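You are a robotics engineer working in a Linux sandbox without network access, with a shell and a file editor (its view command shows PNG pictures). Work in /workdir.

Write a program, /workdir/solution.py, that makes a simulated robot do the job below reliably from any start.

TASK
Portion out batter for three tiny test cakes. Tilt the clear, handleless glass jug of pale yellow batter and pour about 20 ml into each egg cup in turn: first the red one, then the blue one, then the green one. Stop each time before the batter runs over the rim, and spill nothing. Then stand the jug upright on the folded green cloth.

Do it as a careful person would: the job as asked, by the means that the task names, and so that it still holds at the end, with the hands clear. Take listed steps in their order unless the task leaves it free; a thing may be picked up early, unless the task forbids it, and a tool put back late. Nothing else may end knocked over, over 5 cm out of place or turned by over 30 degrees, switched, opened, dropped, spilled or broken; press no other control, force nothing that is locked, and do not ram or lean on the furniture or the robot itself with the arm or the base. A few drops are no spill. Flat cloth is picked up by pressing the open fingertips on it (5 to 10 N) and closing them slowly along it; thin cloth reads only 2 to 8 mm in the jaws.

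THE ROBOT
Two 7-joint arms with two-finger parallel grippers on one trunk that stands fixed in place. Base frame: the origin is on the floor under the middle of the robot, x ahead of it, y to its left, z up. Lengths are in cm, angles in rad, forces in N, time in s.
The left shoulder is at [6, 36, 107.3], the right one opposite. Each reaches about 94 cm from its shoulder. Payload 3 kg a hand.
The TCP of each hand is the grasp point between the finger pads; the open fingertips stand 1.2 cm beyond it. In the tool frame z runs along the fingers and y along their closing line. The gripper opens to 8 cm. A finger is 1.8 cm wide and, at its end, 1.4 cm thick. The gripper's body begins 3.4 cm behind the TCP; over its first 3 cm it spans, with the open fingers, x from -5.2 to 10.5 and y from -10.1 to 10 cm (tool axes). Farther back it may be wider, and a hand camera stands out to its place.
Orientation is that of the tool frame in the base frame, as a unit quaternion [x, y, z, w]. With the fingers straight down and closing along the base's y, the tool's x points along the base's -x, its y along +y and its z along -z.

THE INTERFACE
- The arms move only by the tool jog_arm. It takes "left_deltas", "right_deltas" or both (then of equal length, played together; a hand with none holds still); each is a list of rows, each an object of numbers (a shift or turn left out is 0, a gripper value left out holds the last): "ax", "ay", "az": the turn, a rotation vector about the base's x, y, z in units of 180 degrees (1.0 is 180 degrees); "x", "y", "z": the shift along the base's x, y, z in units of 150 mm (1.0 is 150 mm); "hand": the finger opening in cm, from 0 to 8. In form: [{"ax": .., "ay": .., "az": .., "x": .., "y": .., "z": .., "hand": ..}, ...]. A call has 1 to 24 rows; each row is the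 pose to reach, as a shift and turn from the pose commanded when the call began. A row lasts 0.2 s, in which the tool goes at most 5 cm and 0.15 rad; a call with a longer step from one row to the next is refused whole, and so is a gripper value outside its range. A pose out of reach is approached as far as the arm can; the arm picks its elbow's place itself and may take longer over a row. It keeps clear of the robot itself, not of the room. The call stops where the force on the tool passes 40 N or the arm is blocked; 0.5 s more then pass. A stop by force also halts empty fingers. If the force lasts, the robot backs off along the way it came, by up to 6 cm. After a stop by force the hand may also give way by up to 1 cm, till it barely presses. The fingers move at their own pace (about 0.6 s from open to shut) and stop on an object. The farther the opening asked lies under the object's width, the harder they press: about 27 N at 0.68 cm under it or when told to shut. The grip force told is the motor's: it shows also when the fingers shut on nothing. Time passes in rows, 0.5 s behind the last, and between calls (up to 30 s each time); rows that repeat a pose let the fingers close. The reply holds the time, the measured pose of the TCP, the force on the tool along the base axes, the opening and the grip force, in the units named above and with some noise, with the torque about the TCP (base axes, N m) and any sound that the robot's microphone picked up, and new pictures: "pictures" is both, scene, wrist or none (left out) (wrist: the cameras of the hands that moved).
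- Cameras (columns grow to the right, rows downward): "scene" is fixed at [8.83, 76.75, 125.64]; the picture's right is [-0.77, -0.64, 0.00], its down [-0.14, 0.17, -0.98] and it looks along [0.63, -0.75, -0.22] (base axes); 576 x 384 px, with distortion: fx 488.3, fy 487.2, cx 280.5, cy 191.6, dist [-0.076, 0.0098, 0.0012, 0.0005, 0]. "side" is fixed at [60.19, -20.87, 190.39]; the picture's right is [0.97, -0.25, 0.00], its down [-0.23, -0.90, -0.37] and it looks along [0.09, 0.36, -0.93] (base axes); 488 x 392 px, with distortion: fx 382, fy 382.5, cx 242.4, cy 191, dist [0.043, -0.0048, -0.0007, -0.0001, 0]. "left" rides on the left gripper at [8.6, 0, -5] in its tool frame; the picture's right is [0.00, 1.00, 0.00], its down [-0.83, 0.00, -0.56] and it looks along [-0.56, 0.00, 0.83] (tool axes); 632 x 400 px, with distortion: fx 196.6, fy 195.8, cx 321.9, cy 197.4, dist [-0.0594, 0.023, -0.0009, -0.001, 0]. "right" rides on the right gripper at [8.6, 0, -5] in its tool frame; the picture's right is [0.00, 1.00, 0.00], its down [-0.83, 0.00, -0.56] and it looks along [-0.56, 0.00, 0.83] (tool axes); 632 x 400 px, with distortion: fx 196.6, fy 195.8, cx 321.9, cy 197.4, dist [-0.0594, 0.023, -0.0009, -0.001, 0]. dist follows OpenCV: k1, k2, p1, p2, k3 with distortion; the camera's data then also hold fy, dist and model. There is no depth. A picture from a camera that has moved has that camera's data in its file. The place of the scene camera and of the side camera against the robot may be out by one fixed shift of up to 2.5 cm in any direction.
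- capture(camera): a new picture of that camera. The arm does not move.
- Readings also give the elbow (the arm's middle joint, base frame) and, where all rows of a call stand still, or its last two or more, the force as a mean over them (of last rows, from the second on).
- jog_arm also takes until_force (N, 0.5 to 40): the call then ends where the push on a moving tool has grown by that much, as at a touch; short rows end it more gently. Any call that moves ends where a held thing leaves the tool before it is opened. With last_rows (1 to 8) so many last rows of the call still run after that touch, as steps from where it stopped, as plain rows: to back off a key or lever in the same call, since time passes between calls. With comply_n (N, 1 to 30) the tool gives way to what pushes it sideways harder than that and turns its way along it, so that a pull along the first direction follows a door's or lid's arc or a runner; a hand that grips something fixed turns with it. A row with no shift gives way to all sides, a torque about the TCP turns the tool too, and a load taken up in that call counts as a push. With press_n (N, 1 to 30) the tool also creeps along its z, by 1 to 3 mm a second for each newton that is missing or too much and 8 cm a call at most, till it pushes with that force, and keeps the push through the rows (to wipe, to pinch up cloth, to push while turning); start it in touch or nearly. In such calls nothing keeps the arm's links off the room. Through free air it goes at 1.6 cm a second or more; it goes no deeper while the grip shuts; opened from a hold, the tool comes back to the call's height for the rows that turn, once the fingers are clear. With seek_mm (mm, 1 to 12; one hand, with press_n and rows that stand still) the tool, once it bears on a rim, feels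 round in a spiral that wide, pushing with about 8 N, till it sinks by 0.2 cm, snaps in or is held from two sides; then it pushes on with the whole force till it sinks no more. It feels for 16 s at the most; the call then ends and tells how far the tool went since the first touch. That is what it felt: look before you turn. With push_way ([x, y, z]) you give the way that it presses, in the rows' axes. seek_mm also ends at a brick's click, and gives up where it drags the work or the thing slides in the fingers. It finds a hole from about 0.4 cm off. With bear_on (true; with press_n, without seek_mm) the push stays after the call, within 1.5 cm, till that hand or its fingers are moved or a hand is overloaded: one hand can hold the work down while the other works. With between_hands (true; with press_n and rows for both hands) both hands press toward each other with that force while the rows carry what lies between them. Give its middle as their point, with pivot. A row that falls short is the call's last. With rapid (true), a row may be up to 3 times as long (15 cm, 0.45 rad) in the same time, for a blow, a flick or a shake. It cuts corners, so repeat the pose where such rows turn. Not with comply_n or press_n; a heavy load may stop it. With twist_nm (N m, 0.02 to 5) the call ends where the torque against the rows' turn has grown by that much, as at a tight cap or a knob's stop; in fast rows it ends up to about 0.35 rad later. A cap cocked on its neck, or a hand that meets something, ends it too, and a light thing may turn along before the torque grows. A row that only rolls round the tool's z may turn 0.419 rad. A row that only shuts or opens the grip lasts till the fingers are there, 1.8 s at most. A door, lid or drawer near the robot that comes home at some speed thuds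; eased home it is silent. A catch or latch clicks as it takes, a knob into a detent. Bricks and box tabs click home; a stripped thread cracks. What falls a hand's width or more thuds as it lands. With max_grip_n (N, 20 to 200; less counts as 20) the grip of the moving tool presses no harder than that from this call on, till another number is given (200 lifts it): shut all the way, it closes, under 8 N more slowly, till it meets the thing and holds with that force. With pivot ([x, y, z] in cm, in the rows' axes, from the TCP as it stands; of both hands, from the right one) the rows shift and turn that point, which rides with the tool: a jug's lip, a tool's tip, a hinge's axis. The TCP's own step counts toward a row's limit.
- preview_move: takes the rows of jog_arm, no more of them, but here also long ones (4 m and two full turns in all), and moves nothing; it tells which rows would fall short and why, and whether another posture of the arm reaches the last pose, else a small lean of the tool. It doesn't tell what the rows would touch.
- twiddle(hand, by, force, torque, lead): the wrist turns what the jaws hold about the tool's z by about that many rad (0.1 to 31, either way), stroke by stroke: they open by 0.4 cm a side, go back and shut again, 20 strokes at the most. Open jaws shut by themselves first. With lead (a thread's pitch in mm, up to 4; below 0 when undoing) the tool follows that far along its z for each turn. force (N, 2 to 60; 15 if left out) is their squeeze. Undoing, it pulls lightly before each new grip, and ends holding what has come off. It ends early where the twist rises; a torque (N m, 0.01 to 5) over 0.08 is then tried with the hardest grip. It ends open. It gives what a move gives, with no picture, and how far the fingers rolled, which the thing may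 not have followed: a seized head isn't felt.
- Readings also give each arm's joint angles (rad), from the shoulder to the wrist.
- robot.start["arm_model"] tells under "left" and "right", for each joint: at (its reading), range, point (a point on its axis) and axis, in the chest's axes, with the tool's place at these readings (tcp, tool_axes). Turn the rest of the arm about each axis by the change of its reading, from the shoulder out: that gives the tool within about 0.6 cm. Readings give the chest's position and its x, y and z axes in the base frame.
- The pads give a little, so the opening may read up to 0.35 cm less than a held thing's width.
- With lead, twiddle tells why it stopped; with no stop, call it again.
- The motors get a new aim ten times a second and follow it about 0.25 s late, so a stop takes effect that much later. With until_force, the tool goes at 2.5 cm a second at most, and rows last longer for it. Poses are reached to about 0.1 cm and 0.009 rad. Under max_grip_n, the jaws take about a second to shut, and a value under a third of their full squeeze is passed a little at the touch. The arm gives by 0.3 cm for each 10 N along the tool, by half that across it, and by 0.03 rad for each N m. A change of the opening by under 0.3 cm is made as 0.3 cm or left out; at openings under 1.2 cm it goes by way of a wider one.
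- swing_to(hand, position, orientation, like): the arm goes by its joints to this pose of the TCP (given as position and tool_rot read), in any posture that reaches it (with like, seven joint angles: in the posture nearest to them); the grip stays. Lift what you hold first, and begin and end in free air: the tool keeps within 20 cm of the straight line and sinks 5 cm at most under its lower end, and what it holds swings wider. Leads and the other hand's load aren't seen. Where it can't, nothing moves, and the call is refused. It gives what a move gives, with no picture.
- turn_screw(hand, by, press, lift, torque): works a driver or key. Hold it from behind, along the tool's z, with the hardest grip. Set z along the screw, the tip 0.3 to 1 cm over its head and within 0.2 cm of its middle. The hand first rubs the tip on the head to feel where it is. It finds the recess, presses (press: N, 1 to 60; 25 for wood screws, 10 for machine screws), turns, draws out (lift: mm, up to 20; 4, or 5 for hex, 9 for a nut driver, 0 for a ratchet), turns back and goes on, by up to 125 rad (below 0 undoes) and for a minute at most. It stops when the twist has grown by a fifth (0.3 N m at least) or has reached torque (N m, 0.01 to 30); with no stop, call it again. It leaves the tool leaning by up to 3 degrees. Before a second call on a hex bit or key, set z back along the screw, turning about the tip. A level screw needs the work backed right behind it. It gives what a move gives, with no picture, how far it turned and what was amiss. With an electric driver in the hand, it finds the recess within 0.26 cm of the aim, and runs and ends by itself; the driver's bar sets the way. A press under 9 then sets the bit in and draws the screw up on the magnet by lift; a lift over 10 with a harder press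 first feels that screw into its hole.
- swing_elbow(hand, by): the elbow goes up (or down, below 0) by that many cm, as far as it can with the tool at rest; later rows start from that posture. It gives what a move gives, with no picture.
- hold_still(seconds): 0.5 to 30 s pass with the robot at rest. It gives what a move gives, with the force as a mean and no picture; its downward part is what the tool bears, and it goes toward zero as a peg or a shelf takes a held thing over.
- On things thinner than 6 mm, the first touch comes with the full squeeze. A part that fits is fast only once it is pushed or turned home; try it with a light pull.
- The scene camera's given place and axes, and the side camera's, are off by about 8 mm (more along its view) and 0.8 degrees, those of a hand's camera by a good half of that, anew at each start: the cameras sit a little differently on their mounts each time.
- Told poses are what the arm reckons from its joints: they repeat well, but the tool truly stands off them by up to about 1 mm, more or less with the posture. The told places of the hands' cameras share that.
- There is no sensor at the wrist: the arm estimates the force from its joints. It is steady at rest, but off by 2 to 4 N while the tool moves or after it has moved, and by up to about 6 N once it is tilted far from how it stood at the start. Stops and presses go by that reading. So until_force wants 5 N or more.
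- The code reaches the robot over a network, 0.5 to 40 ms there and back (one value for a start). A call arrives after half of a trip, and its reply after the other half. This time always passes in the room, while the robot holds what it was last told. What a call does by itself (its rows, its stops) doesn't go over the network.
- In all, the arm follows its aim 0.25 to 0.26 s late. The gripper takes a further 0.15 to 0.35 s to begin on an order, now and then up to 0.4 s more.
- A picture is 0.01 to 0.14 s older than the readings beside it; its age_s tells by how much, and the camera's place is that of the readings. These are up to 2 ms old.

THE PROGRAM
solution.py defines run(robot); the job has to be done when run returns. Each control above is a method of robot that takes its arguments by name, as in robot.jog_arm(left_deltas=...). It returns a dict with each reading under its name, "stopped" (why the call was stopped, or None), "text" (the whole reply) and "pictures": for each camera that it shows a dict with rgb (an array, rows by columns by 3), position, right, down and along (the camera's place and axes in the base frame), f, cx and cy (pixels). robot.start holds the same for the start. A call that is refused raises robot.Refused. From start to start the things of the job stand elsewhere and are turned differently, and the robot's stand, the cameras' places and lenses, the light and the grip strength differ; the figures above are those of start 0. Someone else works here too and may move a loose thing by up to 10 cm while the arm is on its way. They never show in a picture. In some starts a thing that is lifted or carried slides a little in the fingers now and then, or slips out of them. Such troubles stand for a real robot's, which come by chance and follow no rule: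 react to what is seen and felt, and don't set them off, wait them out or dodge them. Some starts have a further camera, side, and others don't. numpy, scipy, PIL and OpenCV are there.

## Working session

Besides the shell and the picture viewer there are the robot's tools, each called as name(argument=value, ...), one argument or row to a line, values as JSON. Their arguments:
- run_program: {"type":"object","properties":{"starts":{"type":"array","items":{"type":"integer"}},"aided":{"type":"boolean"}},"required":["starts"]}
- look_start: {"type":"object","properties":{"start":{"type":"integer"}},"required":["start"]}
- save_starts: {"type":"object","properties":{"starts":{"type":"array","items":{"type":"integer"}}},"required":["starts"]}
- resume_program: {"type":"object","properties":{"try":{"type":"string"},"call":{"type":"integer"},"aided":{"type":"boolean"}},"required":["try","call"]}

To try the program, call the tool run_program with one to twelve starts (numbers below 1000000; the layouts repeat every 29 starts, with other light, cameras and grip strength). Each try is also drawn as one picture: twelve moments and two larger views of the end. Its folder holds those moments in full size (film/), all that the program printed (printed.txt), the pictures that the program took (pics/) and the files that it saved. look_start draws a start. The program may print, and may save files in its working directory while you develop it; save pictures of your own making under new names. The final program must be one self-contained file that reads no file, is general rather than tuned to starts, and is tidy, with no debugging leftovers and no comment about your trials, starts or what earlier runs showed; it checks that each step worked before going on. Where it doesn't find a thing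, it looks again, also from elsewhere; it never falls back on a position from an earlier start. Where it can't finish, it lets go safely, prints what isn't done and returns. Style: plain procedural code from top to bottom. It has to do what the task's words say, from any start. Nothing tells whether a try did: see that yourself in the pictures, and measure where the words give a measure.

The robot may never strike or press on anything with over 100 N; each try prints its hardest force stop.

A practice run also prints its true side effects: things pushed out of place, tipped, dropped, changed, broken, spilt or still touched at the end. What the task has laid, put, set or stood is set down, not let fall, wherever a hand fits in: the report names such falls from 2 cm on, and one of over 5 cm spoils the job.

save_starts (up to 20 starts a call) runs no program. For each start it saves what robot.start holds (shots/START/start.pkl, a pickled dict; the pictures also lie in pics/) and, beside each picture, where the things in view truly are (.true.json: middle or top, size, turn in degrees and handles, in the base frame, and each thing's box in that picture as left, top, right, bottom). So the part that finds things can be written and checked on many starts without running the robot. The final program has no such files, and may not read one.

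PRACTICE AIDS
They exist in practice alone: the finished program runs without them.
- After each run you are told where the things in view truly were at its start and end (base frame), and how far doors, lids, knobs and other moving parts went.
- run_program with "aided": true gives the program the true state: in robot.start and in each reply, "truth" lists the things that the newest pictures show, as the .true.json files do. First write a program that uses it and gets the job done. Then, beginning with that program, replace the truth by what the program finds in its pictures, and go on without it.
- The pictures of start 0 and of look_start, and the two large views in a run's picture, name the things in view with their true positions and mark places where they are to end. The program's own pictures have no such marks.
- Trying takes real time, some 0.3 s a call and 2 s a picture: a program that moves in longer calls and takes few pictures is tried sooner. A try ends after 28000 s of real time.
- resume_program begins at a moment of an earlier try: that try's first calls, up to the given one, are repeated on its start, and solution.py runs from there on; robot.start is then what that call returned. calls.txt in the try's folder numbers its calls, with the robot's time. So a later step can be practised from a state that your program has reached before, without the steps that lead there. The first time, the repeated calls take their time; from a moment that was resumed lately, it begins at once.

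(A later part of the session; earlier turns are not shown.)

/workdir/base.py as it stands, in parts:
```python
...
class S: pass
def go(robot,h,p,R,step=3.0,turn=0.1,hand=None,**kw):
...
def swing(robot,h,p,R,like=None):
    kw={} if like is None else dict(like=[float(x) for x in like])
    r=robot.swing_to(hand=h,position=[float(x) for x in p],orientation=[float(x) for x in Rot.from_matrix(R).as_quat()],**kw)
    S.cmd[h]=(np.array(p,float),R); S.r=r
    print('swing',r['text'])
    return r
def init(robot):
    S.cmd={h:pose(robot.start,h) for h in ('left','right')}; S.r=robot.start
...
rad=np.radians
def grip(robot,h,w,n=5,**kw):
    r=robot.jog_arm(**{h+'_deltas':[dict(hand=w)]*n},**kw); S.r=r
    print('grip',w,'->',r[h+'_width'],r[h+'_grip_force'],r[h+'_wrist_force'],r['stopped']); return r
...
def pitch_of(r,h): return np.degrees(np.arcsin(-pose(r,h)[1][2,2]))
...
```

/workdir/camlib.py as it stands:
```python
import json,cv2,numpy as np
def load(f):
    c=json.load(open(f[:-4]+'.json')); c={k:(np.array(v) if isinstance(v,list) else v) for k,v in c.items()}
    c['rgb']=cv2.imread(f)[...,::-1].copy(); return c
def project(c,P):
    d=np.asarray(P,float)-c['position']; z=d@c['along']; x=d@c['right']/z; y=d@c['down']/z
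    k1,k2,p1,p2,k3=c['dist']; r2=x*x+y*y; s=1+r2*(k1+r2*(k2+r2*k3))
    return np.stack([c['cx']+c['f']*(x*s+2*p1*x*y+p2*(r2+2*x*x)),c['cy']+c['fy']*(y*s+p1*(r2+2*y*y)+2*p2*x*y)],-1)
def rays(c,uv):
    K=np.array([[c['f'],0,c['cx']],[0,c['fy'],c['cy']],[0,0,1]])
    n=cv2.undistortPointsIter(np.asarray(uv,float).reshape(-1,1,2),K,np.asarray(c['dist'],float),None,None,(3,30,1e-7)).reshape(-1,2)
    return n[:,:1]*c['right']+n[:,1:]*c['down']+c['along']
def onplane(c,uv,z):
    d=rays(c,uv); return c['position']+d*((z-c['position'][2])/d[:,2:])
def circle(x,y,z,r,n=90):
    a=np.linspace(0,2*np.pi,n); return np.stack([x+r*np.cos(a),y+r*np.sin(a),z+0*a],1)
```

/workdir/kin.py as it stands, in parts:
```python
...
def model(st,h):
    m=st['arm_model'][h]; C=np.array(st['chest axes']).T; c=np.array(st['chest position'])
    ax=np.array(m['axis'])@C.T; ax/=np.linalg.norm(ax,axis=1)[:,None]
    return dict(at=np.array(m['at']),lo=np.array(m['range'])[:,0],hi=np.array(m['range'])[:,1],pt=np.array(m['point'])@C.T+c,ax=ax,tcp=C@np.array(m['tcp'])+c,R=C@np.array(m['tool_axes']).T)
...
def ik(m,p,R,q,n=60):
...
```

View /workdir/pics/m.png

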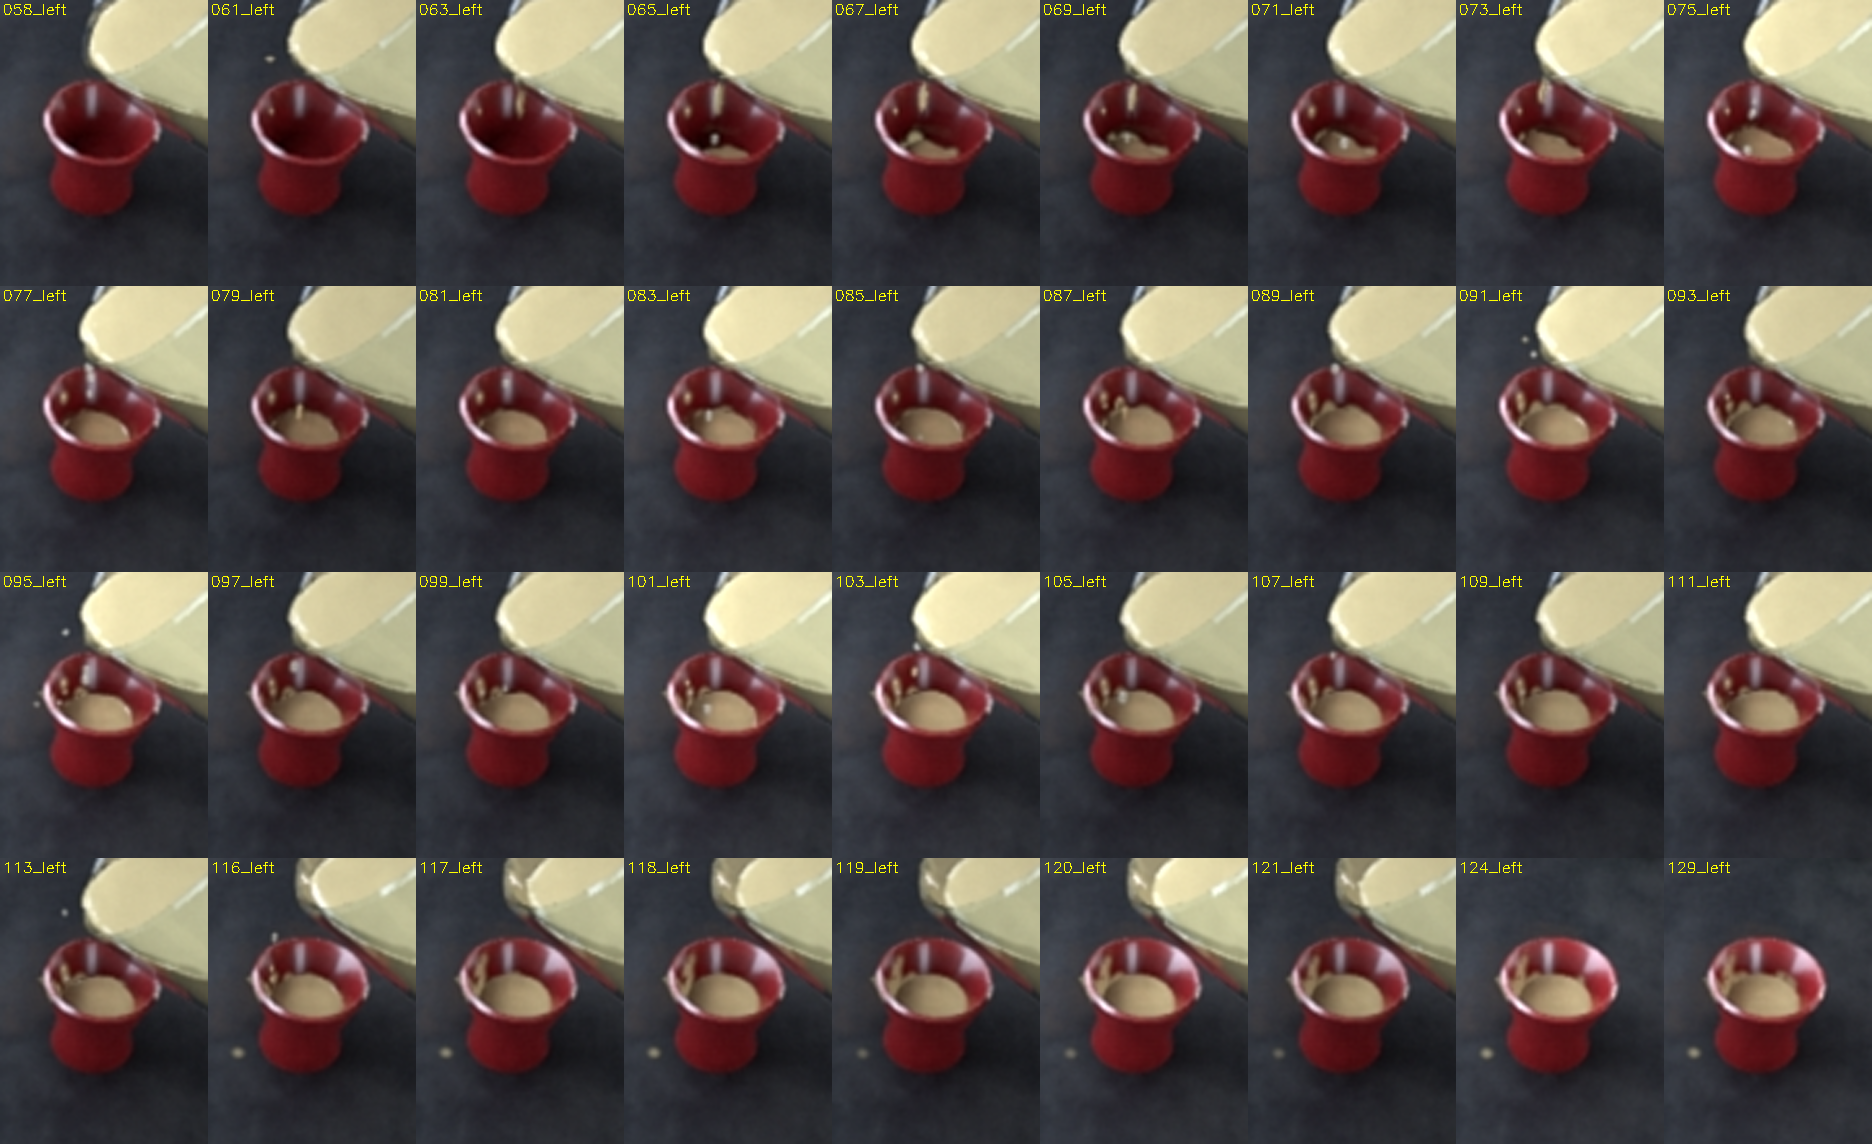

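```bash
mkdir -p /workdir/src; cd /workdir; cat > src/a_head.py <<'E'
"""Pour 20 ml of batter into each of three egg cups and stand the jug on the cloth.

The right hand takes the jug from the side and tips it forward over each cup, while
the left hand's camera watches the level rise. Where the right arm cannot get at the
jug or the cloth, the left arm carries the jug for that stretch.
Lengths are in cm, angles in degrees, volumes in ml.
"""
import time

import cv2
import numpy as np
from scipy.optimize import least_squares
from scipy.spatial.transform import Rotation

TOP = 91.0                                  # height of the worktop
UP = np.array([0.0, 0.0, 1.0])
CUPS = ("red", "blue", "green")
PORTION = 20.0

CUP_HEIGHT, CUP_RADIUS, CUP_FOOT = 4.3, 2.27, 1.85
JUG_HEIGHT, JUG_RADIUS = 12.0, 4.05
CLOTH_HEIGHT, CLOTH_RADIUS = 1.7, 8.5

GRIP_HEIGHT = 5.9                           # the tapered jug fits the jaws only low down
GRIP_DEPTH = 0.45                           # its axis lies this far beyond the TCP at the palm
STAND_OFF = 5.5                             # from here back the fingers clear its rim
CARRY_TILT = 35.0                           # well short of the tilt at which batter runs
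LIP_PAST = 0.8                              # the stream clings and falls this far behind the lip
CAMERA = np.array([8.6, 0.0, -5.0])         # hand camera in the tool frame
CAMERA_DIP = 34.0                           # it looks this far below the fingers' line


class GiveUp(Exception):
    """The job cannot be carried on."""


E
cat > src/b_arm.py <<'E'
# ---------------------------------------------------------------- arm geometry

def way(heading):
    """Level unit vector."""
    return np.array([np.cos(np.radians(heading)), np.sin(np.radians(heading)), 0.0])


def bearing(vector):
    return np.degrees(np.arctan2(vector[1], vector[0]))


def turn(rotvec):
    return cv2.Rodrigues(np.asarray(rotvec, float))[0]


def turn_between(start, end):
    return Rotation.from_matrix(end @ start.T).as_rotvec()


def tool_axes(heading, pitch):
    """Tool orientation with the camera on top and the fingers pitched down from level."""
    ahead, sin, cos = way(heading), np.sin(np.radians(pitch)), np.cos(np.radians(pitch))
    x, z = ahead * sin + UP * cos, ahead * cos - UP * sin
    return np.column_stack([x, np.cross(z, x), z])


def arm_model(start, hand):
    told = start["arm_model"][hand]
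    chest, axes = np.array(start["chest position"]), np.array(start["chest axes"])
    spins = np.array(told["axis"]) @ axes
    return {"hand": hand, "side": 1 if hand == "right" else -1,
            "at": np.array(told["at"]), "range": np.array(told["range"]).T,
            "points": np.array(told["point"]) @ axes + chest,
            "spins": spins / np.linalg.norm(spins, axis=1, keepdims=True),
            "tcp": np.array(told["tcp"]) @ axes + chest,
            "axes": (np.array(told["tool_axes"]) @ axes).T}


def forward(arm, joints):
    """TCP, tool axes, and each joint's point and axis."""
    rot, shift, points, spins = np.eye(3), np.zeros(3), [], []
    for point, spin, angle in zip(arm["points"], arm["spins"], joints - arm["at"]):
        points.append(rot @ point + shift)
        spins.append(rot @ spin)
        step = turn(spins[-1] * angle)
        rot, shift = step @ rot, step @ (shift - points[-1]) + points[-1]
    return rot @ arm["tcp"] + shift, rot @ arm["axes"], np.array(points), np.array(spins)


def outward(arm, place):
    """Heading from the shoulder to a place."""
    return bearing(place - arm["points"][0])


def posture(arm, pose, bend):
    """Joint angles for a pose, or None. bend is +1 with the wrist on the arm's outer side
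    and -1 with it on the inner side; a hand that holds the jug cannot change between them."""
    place, axes = pose[0], tool_axes(pose[1], pose[2])
    roll = np.interp(pose[2], [0, 70], [2.1, 0.8])
    joints = np.array([np.radians(outward(arm, place)) * arm["side"], 0.5, 0.0, 1.7,
                       bend * roll, 0.9, bend * (2.7 - roll)])
    low, high = arm["range"] + [[0.1], [-0.1]]
    low[3] = 0.65                           # keeps the elbow from locking straight
    for _ in range(30):
        tcp, tool, points, spins = forward(arm, joints)
        error = np.r_[(place - tcp) / 30, turn_between(tool, axes)]
        if np.abs(error).max() < 2e-3:
            return joints if abs(joints[2]) < 0.6 else None
        jacobian = np.vstack([np.cross(spins, tcp - points).T / 30, spins.T])
        jacobian[:, 2] *= 0.6
        step = jacobian.T @ np.linalg.solve(jacobian @ jacobian.T + 0.002 * np.eye(6), error)
        step[2] *= 0.6
        joints = np.clip(joints + step * min(1, 0.5 / np.abs(step).max()), low, high)
    return None


HAND_BALLS = np.array(
    [[0, y, z, 2.8] for y in (-7.7, -3.8, 0, 3.8, 7.7) for z in (-5.6, -8)]
    + [[0, y, z, 1.2] for y in (-4.8, 4.8) for z in (0.2, -2)]
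    + [[-3.2, 0, -5.5, 2.0], [-3.2, 0, -7.5, 2.0], [8.6, 0, -5.5, 2.3], [0, 6.5, -13, 3.0]]
    + [[0, 0, z, 4.6] for z in (-13, -17.5, -22)])


def arm_balls(arm, joints):
    """Hand, wrist and forearm as rows of x, y, z, radius."""
    tcp, tool, points, spins = forward(arm, joints)
    wrist, elbow = points[4], points[3]
    back = spins[4] * np.sign(spins[4] @ (elbow - wrist))
    links = [[*(wrist + back * along + spins[5] * aside), radius] for along, aside, radius in
             ((0, 0, 5.2), (0, 7.5, 4.5), (7, 8, 3.5), (14, 6, 4), (22, 1, 6), (30, 0, 6))]
    return np.vstack([np.c_[tcp + HAND_BALLS[:, :3] @ tool.T, HAND_BALLS[:, 3]],
                      links, [*elbow, 7]])


def jug_balls(pose):
    """The held jug as rows of x, y, z, radius."""
    angles = np.radians(np.arange(0, 360, 30))
    local = [[x - GRIP_HEIGHT, radius * np.sin(a), GRIP_DEPTH + radius * np.cos(a)]
             for x, radius in ((0.6, 3.2), (2.5, 3.3), (4.5, 3.4), (7, 3.5), (11.4, 3.6))
             for a in angles]
    return np.c_[pose[0] + local @ tool_axes(pose[1], pose[2]).T, np.full(len(local), 0.6)]


def gap_to_things(balls, things, skip=()):
    """Least distance from the balls to the things on the worktop, taken as upright drums."""
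    least = 99.0
    for name, place in things.items():
        if name not in skip:
            radius, height = {"jug": (JUG_RADIUS + 0.2, JUG_HEIGHT),
                              "cloth": (CLOTH_RADIUS, CLOTH_HEIGHT)
                              }.get(name, (CUP_RADIUS, CUP_HEIGHT))
            aside = np.linalg.norm(balls[:, :2] - place[:2], axis=1) - radius
            above = balls[:, 2] - place[2] - height
            gaps = np.hypot(np.maximum(aside, 0), np.maximum(above, 0)) - balls[:, 3]
            least = min(least, gaps.min())
    return least


def gap_to_room(balls, things):
    """Least distance to the kitchen's clutter, which may stand anywhere behind the job's
    things or beside them to the left; negative if the wrist would touch the worktop."""
    places = np.array(list(things.values()))
    behind = places[:, 0].max() + 10 - balls[:, 0]
    beside = np.maximum(places[:, 1].max() + 12 - balls[:, 1], places[:, 0].min() + 8 - balls[:, 0])
    if (balls[:, 2] - balls[:, 3]).min() < TOP + 0.5:
        return -1.0
    return (np.minimum(behind, beside) - balls[:, 3]).min()


def gap_between(balls, others):
    distances = np.linalg.norm(balls[:, None, :3] - others[None, :, :3], axis=2)
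    return (distances - balls[:, None, 3] - others[None, :, 3]).min()


E
cat > src/c_plan.py <<'E'
# ---------------------------------------------------------------- choosing poses
# A pose is (place of the TCP, heading, pitch).

def grip_pose(foot, heading, back=GRIP_DEPTH, rise=0.0):
    """The level hand at a jug that stands at foot."""
    return foot - way(heading) * back + UP * (GRIP_HEIGHT + rise), heading, 0.0


def grip_choices(arm, foot, things, bends=(1, -1)):
    """Ways to take or leave the jug at foot, best first, as (score, heading, bend)."""
    choices = []
    around = {**things, "spot": foot}
    for bend in bends:
        for slant in range(26, 80, 5):
            heading = outward(arm, foot) + arm["side"] * bend * slant
            gap = 4.0
            for back in (GRIP_DEPTH - 0.6, STAND_OFF):
                joints = posture(arm, grip_pose(foot, heading, back), bend)
                if joints is None or abs(joints[4]) > 2.65:
                    gap = -1.0
                    break
                balls = arm_balls(arm, joints)
                under = ("cloth",) if foot[2] > TOP + 0.5 else ()
                gap = min(gap, gap_to_things(balls, things, ("jug", *under)),
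                          gap_to_room(balls, around))
            if gap > 0.6:
                choices.append((gap - 0.02 * abs(slant - 40), heading, bend))
    return sorted(choices, reverse=True)


def pour_pose(cup, heading, tilt, lip, rise=0.0):
    """The hand with the jug's lip over the cup, as low as the jug's foot allows."""
    height = max(JUG_HEIGHT * np.cos(np.radians(tilt)) + 0.9, CUP_HEIGHT + 1.8) + rise
    lip_at = cup + way(heading) * LIP_PAST + UP * height
    return lip_at - tool_axes(heading, tilt) @ lip, heading, tilt


def camera_pose(place, heading, pitch):
    """The hand with its camera at a place."""
    return place - tool_axes(heading, pitch) @ CAMERA, heading, pitch


def watch_choices(arm, cup, things):
    """Poses from which the left camera looks into a cup, as (cost, pose, side, balls),
    where side is the camera's bearing from the cup."""
    choices = []
    for side in range(60, 151, 15):
        for distance in (13, 16, 19, 22, 26):
            for aside in (0, 25):
                place = cup + way(side) * distance + UP * (CUP_HEIGHT + distance)
                pose = camera_pose(place, side - 180 + aside, 24.0)
                if outward(arm, pose[0]) - pose[1] < 15:
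                    continue
                joints = posture(arm, pose, 1)
                if joints is not None:
                    balls = arm_balls(arm, joints)
                    if (gap_to_things(balls, things, ("jug",)) > 2.5
                            and gap_to_room(balls, things) > 0):
                        choices.append((distance + aside / 25, pose, side, balls))
    return choices


def plan_pour(arms, name, things, bend):
    """Heading and extra height of the jug and the watching pose for one cup, or None."""
    arm, cup = arms["right"], things[name]
    lip = np.array([JUG_HEIGHT - GRIP_HEIGHT, 0, GRIP_DEPTH + JUG_RADIUS])
    watches = watch_choices(arms["left"], cup, things)
    best = None
    for rise in (0.0, 1.5, 3.0, 4.5):
        for slant in (range(45, 101, 8) if bend > 0 else range(-70, 11, 8)):
            heading = outward(arm, cup) + slant
            poses = [pour_pose(cup, heading, tilt, lip, rise) for tilt in (CARRY_TILT, 50, 66)]
            gap = min(gap_to_things(jug_balls(pose), things, ("jug", name)) for pose in poses)
            postures = [posture(arm, pose, bend) for pose in poses] if gap > 0.9 else [None]
            if any(joints is None for joints in postures):
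                continue
            balls = np.vstack([arm_balls(arm, joints) for joints in postures])
            if gap_to_room(balls, things) < 0:
                continue
            balls = np.vstack([balls, jug_balls(poses[1])])
            for cost, pose, side, watcher in watches:
                facing = side - heading             # 0 from the front, 90 from the jug's side
                room = gap_between(balls, watcher)
                cost += (0.15 * max(0, facing - 75) + 0.1 * max(0, 50 - facing)
                         + 3 * max(0, 2.5 - gap) + max(0, 6 - room) + 6 * rise)
                if facing < 115 and room > 3.5 and (best is None or cost < best["cost"]):
                    best = {"cost": cost, "heading": heading, "rise": rise, "watch": pose}
        if best:
            return best
    return None


E
cat > truthlib.py <<'E'
import json,glob,pickle,numpy as np
def truth(s):
    T={}
    for f in glob.glob(f'shots/{s}/pics/*.true.json'):
        for t in json.load(open(f))['things']:
            T[(t['name'],tuple(t['centre']))]=t
    cups=[np.array([*t['centre'][:2],91.]) for k,t in T.items() if k[0]=='egg cup']
    th=dict(zip(('red','blue','green'),cups))
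    for k,t in T.items():
        if k[0].startswith('jug'): th['jug']=np.array([*t['centre'][:2],91.])
        if k[0].startswith('folded'): th['cloth']=np.array([*t['centre'][:2],91.])
    return th
def start(s): return pickle.load(open(f'shots/{s}/start.pkl','rb'))
E
cat > study.py <<'E'
exec(''.join(open(f'src/{n}.py').read() for n in ('a_head','b_arm','c_plan')))
from truthlib import *
for s in range(29):
    st=start(s); th=truth(s); arms={h:arm_model(st,h) for h in ('left','right')}
    t0=time.time()
    f=lambda c:' '.join(f'{b:+d}:{h:.0f}({g:.1f})' for b in (1,-1) for g,h,bb in [x for x in c if x[2]==b][:1])
    print(s,'R grip',f(grip_choices(arms['right'],th['jug'],th)),'| L grip',f(grip_choices(arms['left'],th['jug'],th)),'| R cloth',f(grip_choices(arms['right'],th['cloth']+UP*1.7,th)),'| L cloth',f(grip_choices(arms['left'],th['cloth']+UP*1.7,th)))
    for b in (1,-1):
        o=[]
        for n in CUPS:
            p=plan_pour(arms,n,th,b)
            if p:
                cam=p['watch'][0]+tool_axes(*p['watch'][1:])@CAMERA-th[n]
                o.append(f"{n} c{p['cost']:.0f} h{p['heading']:.0f} r{p['rise']} d{np.hypot(*cam[:2]):.0f} f{bearing(cam)-p['heading']:.0f}")
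            else: o.append(n+' NONE')
        print('    ',b,' | '.join(o),f'{time.time()-t0:.1f}s')
E
python3 study.py
```

```text
0 R grip -1:-2(4.0) | L grip +1:-42(3.0) -1:20(3.9) | R cloth  | L cloth -1:43(4.0)
     1 red c13 h73 r0.0 d13 f62 | blue c13 h63 r0.0 d13 f57 | green c13 h59 r0.0 d13 f61 0.8s
     -1 red c13 h-10 r0.0 d13 f70 | blue c16 h20 r0.0 d13 f70 | green c16 h0 r0.0 d16 f75 1.4s
1 R grip -1:-42(3.5) | L grip +1:-75(4.0) | R cloth  | L cloth -1:45(4.0)
     1 red c13 h62 r0.0 d13 f58 | blue c13 h51 r0.0 d13 f54 | green c16 h44 r0.0 d16 f61 0.8s
     -1 red c13 h-13 r0.0 d13 f73 | blue c19 h8 r0.0 d16 f82 | green c17 h-15 r0.0 d16 f75 1.4s
2 R grip +1:66(1.9) | L grip +1:-53(2.8) -1:59(0.2) | R cloth  | L cloth -1:50(4.0)
     1 red c13 h86 r0.0 d13 f49 | blue c16 h80 r0.0 d13 f40 | green c13 h53 r0.0 d13 f52 0.8s
     -1 red c13 h-13 r0.0 d13 f73 | blue c29 h-19 r0.0 d22 f109 | green c13 h2 r0.0 d13 f73 1.4s
3 R grip -1:-18(1.8) | L grip +1:-50(1.1) | R cloth +1:69(1.5) -1:17(3.2) | L cloth -1:33(4.0)
     1 red c13 h72 r0.0 d13 f63 | blue c14 h63 r0.0 d13 f42 | green c13 h54 r0.0 d13 f51 0.7s
     -1 red c13 h-11 r0.0 d13 f71 | blue c16 h20 r0.0 d13 f70 | green c16 h3 r0.0 d16 f72 1.3s
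4 R grip +1:75(1.5) | L grip  | R cloth  | L cloth -1:41(4.0)
     1 red c13 h81 r0.0 d13 f54 | blue c13 h56 r0.0 d13 f64 | green c13 h48 r0.0 d13 f57 0.9s
     -1 red c13 h-10 r0.0 d13 f70 | blue c18 h13 r0.0 d16 f77 | green c18 h-3 r0.0 d13 f93 1.6s
5 R grip -1:-30(3.6) | L grip +1:-64(1.3) | R cloth +1:68(2.8) -1:16(3.5) | L cloth -1:32(4.0)
     1 red c13 h69 r0.0 d13 f51 | blue c13 h69 r0.0 d13 f51 | green c16 h58 r0.0 d16 f62 0.7s
     -1 red c13 h-14 r0.0 d13 f74 | blue c21 h18 r0.0 d13 f72 | green c16 h7 r0.0 d16 f68 1.3s
6 R grip +1:61(1.7) -1:-6(4.0) | L grip +1:-71(4.0) -1:11(4.0) | R cloth  | L cloth -1:41(4.0)
     1 red c13 h60 r0.0 d13 f60 | blue c13 h55 r0.0 d13 f65 | green c16 h45 r0.0 d13 f30 0.9s
     -1 red c13 h1 r0.0 d13 f74 | blue c18 h12 r0.0 d13 f93 | green c19 h-6 r0.0 d16 f81 1.5s
7 R grip -1:-11(4.0) | L grip +1:-68(4.0) -1:-1(3.2) | R cloth  | L cloth -1:43(4.0)
     1 red c16 h81 r0.0 d13 f39 | blue c15 h58 r0.0 d13 f32 | green c13 h57 r0.0 d13 f48 0.7s
     -1 red c13 h6 r0.0 d13 f69 | blue c13 h15 r0.0 d13 f75 | green c16 h-10 r0.0 d16 f70 1.2s
8 R grip -1:-6(4.0) | L grip +1:-62(3.8) -1:10(4.0) | R cloth +1:92(4.0) -1:10(4.0) | L cloth -1:40(4.0)
     1 red c13 h68 r0.0 d13 f52 | blue c14 h69 r0.0 d13 f36 | green c16 h51 r0.0 d16 f54 0.7s
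     -1 red c13 h-7 r0.0 d13 f67 | blue c33 h-22 r0.0 d22 f112 | green c15 h-8 r0.0 d13 f68 1.2s
9 R grip -1:-4(4.0) | L grip +1:-63(4.0) -1:19(4.0) | R cloth  | L cloth -1:46(4.0)
     1 red c13 h68 r0.0 d13 f52 | blue c13 h56 r0.0 d13 f64 | green c13 h49 r0.0 d13 f56 0.9s
     -1 red c13 h1 r0.0 d13 f74 | blue c18 h13 r0.0 d16 f77 | green c18 h-2 r0.0 d16 f77 1.6s
10 R grip -1:-4(4.0) | L grip +1:-47(2.4) -1:20(4.0) | R cloth  | L cloth -1:42(4.0)
     1 red c13 h66 r0.0 d13 f54 | blue c40 h87 r3.0 d16 f33 | green c13 h49 r0.0 d13 f56 0.6s
     -1 red c13 h15 r0.0 d13 f75 | blue c22 h-4 r0.0 d16 f94 | green c16 h-2 r0.0 d16 f77 1.1s
11 R grip +1:108(2.0) -1:1(4.0) | L grip +1:-59(3.9) -1:18(4.0) | R cloth  | L cloth -1:34(4.0)
     1 red c17 h69 r0.0 d13 f51 | blue c13 h59 r0.0 d13 f61 | green c13 h57 r0.0 d13 f48 0.7s
     -1 red c13 h-14 r0.0 d13 f74 | blue c26 h-16 r0.0 d19 f106 | green c13 h-10 r0.0 d13 f70 1.2s
12 R grip  | L grip  | R cloth -1:5(4.0) | L cloth +1:-35(2.6) -1:17(3.7)
     1 red c13 h83 r0.0 d13 f52 | blue c13 h57 r0.0 d13 f63 | green c13 h58 r0.0 d13 f62 0.7s
     -1 red c13 h16 r0.0 d13 f74 | blue c22 h14 r0.0 d16 f76 | green c13 h7 r0.0 d13 f68 1.2s
13 R grip -1:7(3.3) | L grip +1:-52(1.2) -1:20(4.0) | R cloth  | L cloth -1:33(4.0)
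     1 red c28 h89 r1.5 d13 f31 | blue c13 h55 r0.0 d13 f50 | green c16 h54 r0.0 d16 f51 0.8s
     -1 red c13 h6 r0.0 d13 f69 | blue c33 h-20 r0.0 d22 f110 | green c16 h3 r0.0 d16 f72 1.4s
14 R grip +1:67(0.8) | L grip  | R cloth  | L cloth -1:43(4.0)
     1 red c13 h83 r0.0 d13 f52 | blue c13 h58 r0.0 d13 f62 | green c13 h53 r0.0 d13 f52 0.8s
     -1 red c13 h-8 r0.0 d13 f68 | blue c17 h15 r0.0 d16 f75 | green c13 h2 r0.0 d13 f73 1.3s
15 R grip -1:-27(3.0) | L grip +1:-67(1.4) | R cloth -1:16(3.1) | L cloth -1:33(4.0)
     1 red c13 h73 r0.0 d13 f47 | blue c43 h57 r4.5 d13 f48 | green c13 h50 r0.0 d13 f55 0.8s
     -1 red c13 h-10 r0.0 d13 f70 | blue c20 h6 r0.0 d16 f84 | green c17 h-1 r0.0 d16 f76 1.4s
16 R grip -1:-34(1.9) | L grip +1:-65(4.0) | R cloth  | L cloth -1:50(4.0)
     1 red c13 h74 r0.0 d13 f46 | blue c15 h73 r0.0 d13 f32 | green c13 h56 r0.0 d13 f64 0.7s
     -1 red c13 h-9 r0.0 d13 f69 | blue c51 h-18 r3.0 d22 f108 | green c13 h5 r0.0 d13 f70 1.3s
17 R grip -1:-27(2.7) | L grip  | R cloth +1:87(4.0) -1:5(4.0) | L cloth +1:-35(1.5) -1:32(4.0)
     1 red c13 h68 r0.0 d13 f52 | blue c13 h54 r0.0 d13 f51 | green c16 h53 r0.0 d16 f52 0.7s
     -1 red c13 h-15 r0.0 d13 f75 | blue c20 h11 r0.0 d16 f79 | green c15 h-6 r0.0 d13 f66 1.2s
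18 R grip -1:-8(2.6) | L grip -1:7(0.9) | R cloth +1:56(3.5) | L cloth -1:48(1.6)
     1 red c13 h76 r0.0 d13 f59 | blue c13 h59 r0.0 d13 f61 | green c13 h56 r0.0 d13 f64 0.7s
     -1 red c13 h17 r0.0 d13 f73 | blue c13 h16 r0.0 d13 f74 | green c13 h5 r0.0 d13 f70 1.3s
19 R grip -1:-9(4.0) | L grip +1:-49(3.1) -1:3(3.7) | R cloth  | L cloth -1:36(4.0)
     1 red c13 h67 r0.0 d13 f53 | blue c13 h55 r0.0 d13 f65 | green c13 h52 r0.0 d13 f53 0.8s
     -1 red c13 h0 r0.0 d13 f75 | blue c18 h12 r0.0 d13 f93 | green c16 h1 r0.0 d16 f74 1.4s
20 R grip +1:113(1.0) -1:1(4.0) | L grip +1:-60(4.0) -1:22(4.0) | R cloth  | L cloth -1:46(4.0)
     1 red c13 h71 r0.0 d13 f49 | blue c13 h62 r0.0 d13 f58 | green c16 h59 r0.0 d16 f61 0.8s
     -1 red c13 h-12 r0.0 d13 f72 | blue c19 h19 r0.0 d13 f71 | green c13 h8 r0.0 d13 f67 1.3s
21 R grip -1:-32(0.3) | L grip +1:-65(1.4) | R cloth  | L cloth -1:29(4.0)
     1 red c13 h72 r0.0 d13 f48 | blue c13 h61 r0.0 d13 f59 | green c13 h50 r0.0 d13 f55 0.9s
     -1 red c13 h5 r0.0 d13 f70 | blue c26 h-6 r0.0 d19 f96 | green c18 h-1 r0.0 d16 f76 1.5s
22 R grip -1:-10(1.4) | L grip -1:27(2.5) | R cloth +1:73(3.8) -1:1(4.0) | L cloth +1:-43(2.2) -1:24(4.0)
     1 red c42 h63 r4.5 d13 f57 | blue c13 h57 r0.0 d13 f63 | green c13 h55 r0.0 d13 f65 0.6s
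     -1 red c13 h-12 r0.0 d13 f72 | blue c21 h14 r0.0 d16 f76 | green c13 h4 r0.0 d13 f71 1.2s
23 R grip -1:-2(4.0) | L grip +1:-61(1.4) -1:11(3.8) | R cloth  | L cloth +1:-28(1.8) -1:39(4.0)
     1 red c13 h73 r0.0 d13 f62 | blue c14 h66 r0.0 d13 f39 | green c13 h53 r0.0 d13 f52 0.8s
     -1 red c13 h6 r0.0 d13 f69 | blue c19 h15 r0.0 d13 f75 | green c13 h2 r0.0 d13 f73 1.4s
24 R grip -1:-11(3.9) | L grip +1:-68(4.0) -1:-1(2.7) | R cloth  | L cloth -1:44(4.0)
     1 red c31 h118 r1.5 d13 f2 | blue c14 h62 r0.0 d13 f43 | green c16 h62 r0.0 d16 f58 0.6s
     -1 red c13 h-13 r0.0 d13 f73 | blue c18 h19 r0.0 d13 f71 | green c16 h-13 r0.0 d16 f73 1.1s
25 R grip -1:-26(3.5) | L grip +1:-50(2.6) | R cloth  | L cloth +1:-26(3.5) -1:41(4.0)
     1 red c13 h73 r0.0 d13 f47 | blue c13 h57 r0.0 d13 f48 | green c13 h55 r0.0 d13 f50 0.8s
     -1 red c13 h-10 r0.0 d13 f70 | blue c22 h14 r0.0 d16 f76 | green c14 h4 r0.0 d13 f56 1.3s
26 R grip -1:-4(4.0) | L grip +1:-57(3.8) -1:15(4.0) | R cloth  | L cloth -1:43(4.0)
     1 red c31 h118 r1.5 d13 f2 | blue c13 h60 r0.0 d13 f60 | green c16 h59 r0.0 d16 f46 0.6s
     -1 red c13 h-13 r0.0 d13 f73 | blue c16 h17 r0.0 d13 f73 | green c16 h-8 r0.0 d16 f68 1.1s
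27 R grip -1:-17(3.7) | L grip +1:-68(4.0) -1:-1(2.1) | R cloth  | L cloth +1:-17(1.0) -1:50(4.0)
     1 red c14 h75 r0.0 d13 f45 | blue c13 h60 r0.0 d13 f60 | green c15 h55 r0.0 d13 f35 0.7s
     -1 red c13 h-8 r0.0 d13 f68 | blue c16 h17 r0.0 d13 f73 | green c13 h-12 r0.0 d13 f72 1.2s
28 R grip  | L grip  | R cloth +1:77(0.8) -1:15(2.9) | L cloth -1:29(4.0)
     1 red c14 h77 r0.0 d13 f43 | blue c13 h58 r0.0 d13 f47 | green c13 h59 r0.0 d13 f46 0.6s
     -1 red c13 h-14 r0.0 d13 f74 | blue c23 h7 r0.0 d16 f83 | green c13 h-8 r0.0 d13 f68 1.1s
```

```bash
cd /workdir; cat > e5.py <<'E'
def run(robot):
    init(robot); st=robot.start
    go(robot,'left',S.cmd['left'][0]+[-5,28,8],S.cmd['left'][1])
    h='right'; m=model(st,h)
    jug=np.array([72.5,17.4,91.0]); cup=np.array([68.1,-2.8,91.0])
    yaw=rad(-7); R=tool(yaw,0); u=R[:,2]; n=np.array([-u[1],u[0],0]); p=jug-u*9+[0,0,20]
    q,ok=ik(m,p,R,[0.9,0.5,-0.1,1.8,-2.2,1.1,-0.4]); print(q,ok)
    swing(robot,h,p,R,q)
    def jt(r): return [t for t in r['truth'] if t['name'].startswith('jug')][0]
    robot.capture(camera='side')
    for al,hh in [(8,6),(12,6),(16,6),(12,5.2)]:
        R=tool(yaw,rad(al))
        go(robot,h,jug-u*7+[0,0,hh+4],R)
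        go(robot,h,jug-u*7+[0,0,hh],R)
        r=go(robot,h,jug-u*1.6+[0,0,hh],R,step=1)
        r=go(robot,h,jug-u*0.3+[0,0,hh],R,step=0.2)
        j=jt(r); print('RES alpha',al,'z0',(np.array(j['centre'])-pose(r,h)[0])@u,j)
        r=grip(robot,h,0); p0=S.cmd[h][0]
        r=go(robot,h,p0+[0,0,5],R,step=1); print('RES lifted',jt(r),pitch_of(r,h),r[h+'_width'])
        r=go(robot,h,p0+[0,0,5],tool(yaw,rad(al+42)),turn=0.06); print('RES tilted',jt(r),pitch_of(r,h))
        robot.capture(camera=h)
        r=robot.hold_still(seconds=4); print('RES held',jt(r),pitch_of(r,h))
        r=go(robot,h,p0+[0,0,5],R,turn=0.06); print('RES back',jt(r),pitch_of(r,h))
        r=go(robot,h,p0+[0,0,0],R,step=1)
        grip(robot,h,8)
        r=go(robot,h,p0-u*6,R,step=1); j=jt(r); print('RES left',j)
        jug=np.array(j['centre']); jug[2]=91
    go(robot,h,S.cmd[h][0]+[0,0,8],R)
    R=tool(yaw,rad(12))
    for back,side in [(3,7),(5,7),(7,7),(10,6),(12,3),(14,0),(6,0),(9,0)]:
        p=cup+u*back-n*side+[0,0,12]
        go(robot,h,p,R)
        r=go(robot,h,p-[0,0,7.3],R,step=0.4,until_force=6)
        print('RES touch',back,side,pose(r,h)[0][2]-91,r[h+'_wrist_force'],r['stopped'])
        S.cmd[h]=(pose(r,h)[0],R)
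        go(robot,h,p,R)
E
cat kin.py camlib.py base.py e5.py > solution.py
```

```text
(no output)
```

run_program(
  starts=[0],
  aided=true,
)

```text
start 0: the program ran to its end; ended at 158 s after 80 calls; force stops 0; side effects: none; picture: runs/007_start0/film.png
truly, at the start (base frame, cm): jug of waffle batter middle [72.5, 17.4, 97.0], turned -79.0 degrees; egg cup middle [68.1, -2.8, 93.1], turned 109.0 degrees; egg cup middle [83.4, -10.3, 93.1], turned -121.0 degrees; egg cup middle [64.7, -21.2, 93.1], turned -42.0 degrees; folded cleaning cloth middle [79.2, 38.9, 91.8], turned 153.0 degrees; hob power key middle [64.4, -48.0, 91.6], slid to -0.0 (shut 0.0, open 0.2); hob minus key middle [64.4, -52.0, 91.6], slid to -0.0 (shut 0.0, open 0.2)
truly, at the end (base frame, cm): jug of waffle batter middle [75.0, 17.2, 97.0], turned -79.0 degrees; egg cup middle [68.1, -2.8, 93.1], turned 109.0 degrees; egg cup middle [88.0, -16.5, 93.1], turned -112.0 degrees; egg cup middle [64.7, -21.2, 93.1], turned -42.0 degrees; folded cleaning cloth middle [79.2, 38.9, 91.8], turned 153.0 degrees; top tableware drawer middle [81.8, 16.8, 77.4], slid to 0.0 (shut 0.0, open 45.0); kitchen roll middle [103.0, 20.0, 102.5], turned -90.0 degrees; pepper jar middle [95.5, 36.5, 96.5], turned -70.0 degrees; air fryer timer dial middle [83.3, 64.5, 112.9], turned to 0.0 degrees (shut 0.0, open 270.0)
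truly, parts that move: hob power key slides from 0 (shut) to 2 (open) mm: -0 at the start, -0 to -0 on the way, -0 at the end; hob minus key slides from 0 (shut) to 2 (open) mm: -0 at the start, -0 to -0 on the way, -0 at the end; top tableware drawer slides from 0 (shut) to 450 (open) mm: 0 at the start, 0 to 0 on the way, 0 at the end; air fryer timer dial turns from 0 (shut) to 270 (open) degrees: 0 at the start, 0 to 0 on the way, 0 at the end; middle tableware drawer slides from 0 (shut) to 450 (open) mm: 0 at the start, 0 to 0 on the way, 0 at the end
.2, 0.1] w 8.0 t 142.3
go right [ 82.    -4.51 103.  ] err [-0.03 -0.06 -0.02] 0.0037 q [0.59, 0.67, -0.19, 1.482, -1.993, 0.569, -0.819] F [2.2, -2.4, 0.8] w 8.0 t 143.3
STOP stopped in row 17 (right hand): the force on the tool changed by as much as was asked; the commanded pose now lies on the row's line, as far along as the tool got
go right [82.   -4.51 95.7 ] err [ 0.03 -0.    1.43] 0.0046 q [0.595, 0.764, -0.188, 1.464, -2.068, 0.607, -0.705] F [2.4, -1.4, 2.9] w 8.0 t 147.3
RES touch 14 0 6.1299999999999955 [2.4, -1.4, 2.9] stopped in row 17 (right hand): the force on the tool changed by as much as was asked; the commanded pose now lies on the row's line, as far along as the tool got
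go right [ 82.    -4.51 103.  ] err [-0.04  0.02 -0.08] 0.0058 q [0.592, 0.67, -0.192, 1.482, -1.991, 0.567, -0.82] F [4.0, -2.4, 0.3] w 8.0 t 148.2
go right [ 74.06  -3.53 103.  ] err [-0.04  0.01 -0.04] 0.0014 q [0.693, 0.476, -0.185, 1.789, -2.049, 0.7, -0.719] F [2.8, -0.4, -0.4] w 8.0 t 149.3
STOP stopped in row 12 (right hand): the force on the tool changed by as much as was asked; the commanded pose now lies on the row's line, as far along as the tool got
go right [74.06 -3.53 95.7 ] err [-0.03 -0.02  3.37] 0.0037 q [0.691, 0.541, -0.178, 1.784, -2.087, 0.726, -0.649] F [3.3, 0.4, 0.8] w 8.0 t 152.3
RES touch 6 0 8.069999999999993 [3.3, 0.4, 0.8] stopped in row 12 (right hand): the force on the tool changed by as much as was asked; the commanded pose now lies on the row's line, as far along as the tool got
go right [ 74.06  -3.53 103.  ] err [-0.04  0.01 -0.03] 0.0038 q [0.689, 0.476, -0.182, 1.789, -2.044, 0.7, -0.726] F [4.7, -0.6, 1.0] w 8.0 t 153.2
go right [ 77.03  -3.9  103.  ] err [-0.02  0.01 -0.04] 0.0027 q [0.653, 0.545, -0.185, 1.681, -2.033, 0.653, -0.752] F [2.7, -0.3, 0.6] w 8.0 t 154.2
STOP stopped in row 12 (right hand): the force on the tool changed by as much as was asked; the commanded pose now lies on the row's line, as far along as the tool got
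go right [77.03 -3.9  95.7 ] err [0.01 0.02 3.39] 0.0037 q [0.654, 0.607, -0.182, 1.676, -2.08, 0.681, -0.677] F [3.7, -1.1, 1.1] w 8.0 t 157.2
RES touch 9 0 8.090000000000003 [3.7, -1.1, 1.1] stopped in row 12 (right hand): the force on the tool changed by as much as was asked; the commanded pose now lies on the row's line, as far along as the tool got
go right [ 77.03  -3.9  103.  ] err [ 0.02 -0.03 -0.04] 0.0038 q [0.651, 0.545, -0.183, 1.681, -2.035, 0.653, -0.752] F [3.6, 0.3, 0.4] w 8.0 t 158.1
```

```bash
cd /workdir; grep -E "RES|grip 0" runs/007*/printed.txt | sed "s/.name.: .jug of waffle batter., //; s/.size.: [^]]*], //"
```

```text
RES alpha 8 z0 0.7242068626101701 {'centre': [72.9, 17.3, 97.0], 'yaw': -79.0, 'tilt': 0, 'foot_top_z': [91.0, 103.0]}
grip 0 -> 7.5 27.0 [3.0, -0.2, 2.9] None
RES lifted {'centre': [73.0, 17.3, 101.9], 'yaw': -79.0, 'tilt': 0, 'foot_top_z': [95.9, 107.9]} 7.881998468951768 7.5
RES tilted {'centre': [72.7, 17.3, 101.4], 'yaw': -83.0, 'tilt': 42, 'foot_top_z': [93.5, 109.2]} 50.05306162387543
RES held {'centre': [72.7, 17.3, 101.4], 'yaw': -83.0, 'tilt': 42, 'foot_top_z': [93.5, 109.3]} 50.05306162387543
RES back {'centre': [73.0, 17.4, 102.0], 'yaw': -79.0, 'tilt': 0, 'foot_top_z': [95.9, 108.0]} 7.958523820477584
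RES left {'centre': [73.0, 17.3, 97.0], 'yaw': -79.0, 'tilt': 0, 'foot_top_z': [91.0, 103.0]}
RES alpha 12 z0 0.9502310046635538 {'centre': [73.6, 17.2, 97.0], 'yaw': -78.0, 'tilt': 0, 'foot_top_z': [91.0, 103.0]}
grip 0 -> 7.47 27.8 [3.6, -0.3, 1.4] None
RES lifted {'centre': [73.7, 17.2, 102.0], 'yaw': -79.0, 'tilt': 0, 'foot_top_z': [96.0, 108.0]} 12.039603912058526 7.47
RES tilted {'centre': [73.4, 17.3, 101.4], 'yaw': -83.0, 'tilt': 42, 'foot_top_z': [93.5, 109.3]} 54.03221107938476
RES held {'centre': [73.4, 17.3, 101.4], 'yaw': -83.0, 'tilt': 42, 'foot_top_z': [93.5, 109.3]} 53.92126101201226
RES back {'centre': [73.6, 17.2, 102.0], 'yaw': -78.0, 'tilt': 0, 'foot_top_z': [96.0, 108.0]} 12.0405094990055
RES left {'centre': [73.6, 17.3, 97.0], 'yaw': -78.0, 'tilt': 0, 'foot_top_z': [91.0, 103.0]}
RES alpha 16 z0 1.0778673968988768 {'centre': [74.3, 17.2, 97.0], 'yaw': -79.0, 'tilt': 0, 'foot_top_z': [91.0, 103.0]}
grip 0 -> 7.47 27.1 [1.6, -0.8, 2.9] None
RES lifted {'centre': [74.4, 17.2, 101.9], 'yaw': -79.0, 'tilt': 0, 'foot_top_z': [95.9, 108.0]} 15.966994214578168 7.47
RES tilted {'centre': [74.2, 17.2, 101.2], 'yaw': -83.0, 'tilt': 42, 'foot_top_z': [93.3, 109.1]} 57.877453011742894
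RES held {'centre': [74.2, 17.2, 101.2], 'yaw': -83.0, 'tilt': 42, 'foot_top_z': [93.4, 109.1]} 57.76946973120059
RES back {'centre': [74.4, 17.2, 102.1], 'yaw': -79.0, 'tilt': 0, 'foot_top_z': [96.0, 108.1]} 16.115875197693754
RES left {'centre': [74.4, 17.2, 97.0], 'yaw': -79.0, 'tilt': 0, 'foot_top_z': [91.0, 103.0]}
RES alpha 12 z0 0.8621205444498967 {'centre': [74.9, 17.2, 97.0], 'yaw': -80.0, 'tilt': 0, 'foot_top_z': [91.0, 103.0]}
grip 0 -> 7.41 26.8 [3.6, -0.2, 0.6] None
RES lifted {'centre': [75.0, 17.1, 102.0], 'yaw': -79.0, 'tilt': 1, 'foot_top_z': [95.9, 108.0]} 12.283984535206383 7.41
RES tilted {'centre': [75.3, 17.1, 101.2], 'yaw': -84.0, 'tilt': 42, 'foot_top_z': [93.3, 109.1]} 53.82372745602985
RES held {'centre': [75.3, 17.1, 101.2], 'yaw': -84.0, 'tilt': 42, 'foot_top_z': [93.3, 109.0]} 53.81723944921255
RES back {'centre': [75.0, 17.1, 102.0], 'yaw': -79.0, 'tilt': 1, 'foot_top_z': [95.9, 108.0]} 12.290413753310194
RES left {'centre': [75.0, 17.2, 97.0], 'yaw': -79.0, 'tilt': 0, 'foot_top_z': [91.0, 103.0]}
RES touch 3 7 5.230000000000004 [2.9, -1.4, 1.9] stopped in row 19 (right hand): the force on the tool changed by as much as was asked; the commanded pose now lies on the row's line, as far along as the tool got
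RES touch 5 7 5.150000000000006 [4.0, 1.0, 3.3] stopped in row 19 (right hand): the force on the tool changed by as much as was asked; the commanded pose now lies on the row's line, as far along as the tool got
RES touch 7 7 5.1200000000000045 [3.6, -0.7, 3.4] stopped in row 19 (right hand): the force on the tool changed by as much as was asked; the commanded pose now lies on the row's line, as far along as the tool got
RES touch 10 6 5.159999999999997 [2.6, -1.5, 2.4] stopped in row 19 (right hand): the force on the tool changed by as much as was asked; the commanded pose now lies on the row's line, as far along as the tool got
RES touch 12 3 6.109999999999999 [1.4, -1.6, 1.7] stopped in row 18 (right hand): the force on the tool changed by as much as was asked; the commanded pose now lies on the row's line, as far along as the tool got
RES touch 14 0 6.1299999999999955 [2.4, -1.4, 2.9] stopped in row 17 (right hand): the force on the tool changed by as much as was asked; the commanded pose now lies on the row's line, as far along as the tool got
RES touch 6 0 8.069999999999993 [3.3, 0.4, 0.8] stopped in row 12 (right hand): the force on the tool changed by as much as was asked; the commanded pose now lies on the row's line, as far along as the tool got
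RES touch 9 0 8.090000000000003 [3.7, -1.1, 1.1] stopped in row 12 (right hand): the force on the tool changed by as much as was asked; the commanded pose now lies on the row's line, as far along as the tool got
```

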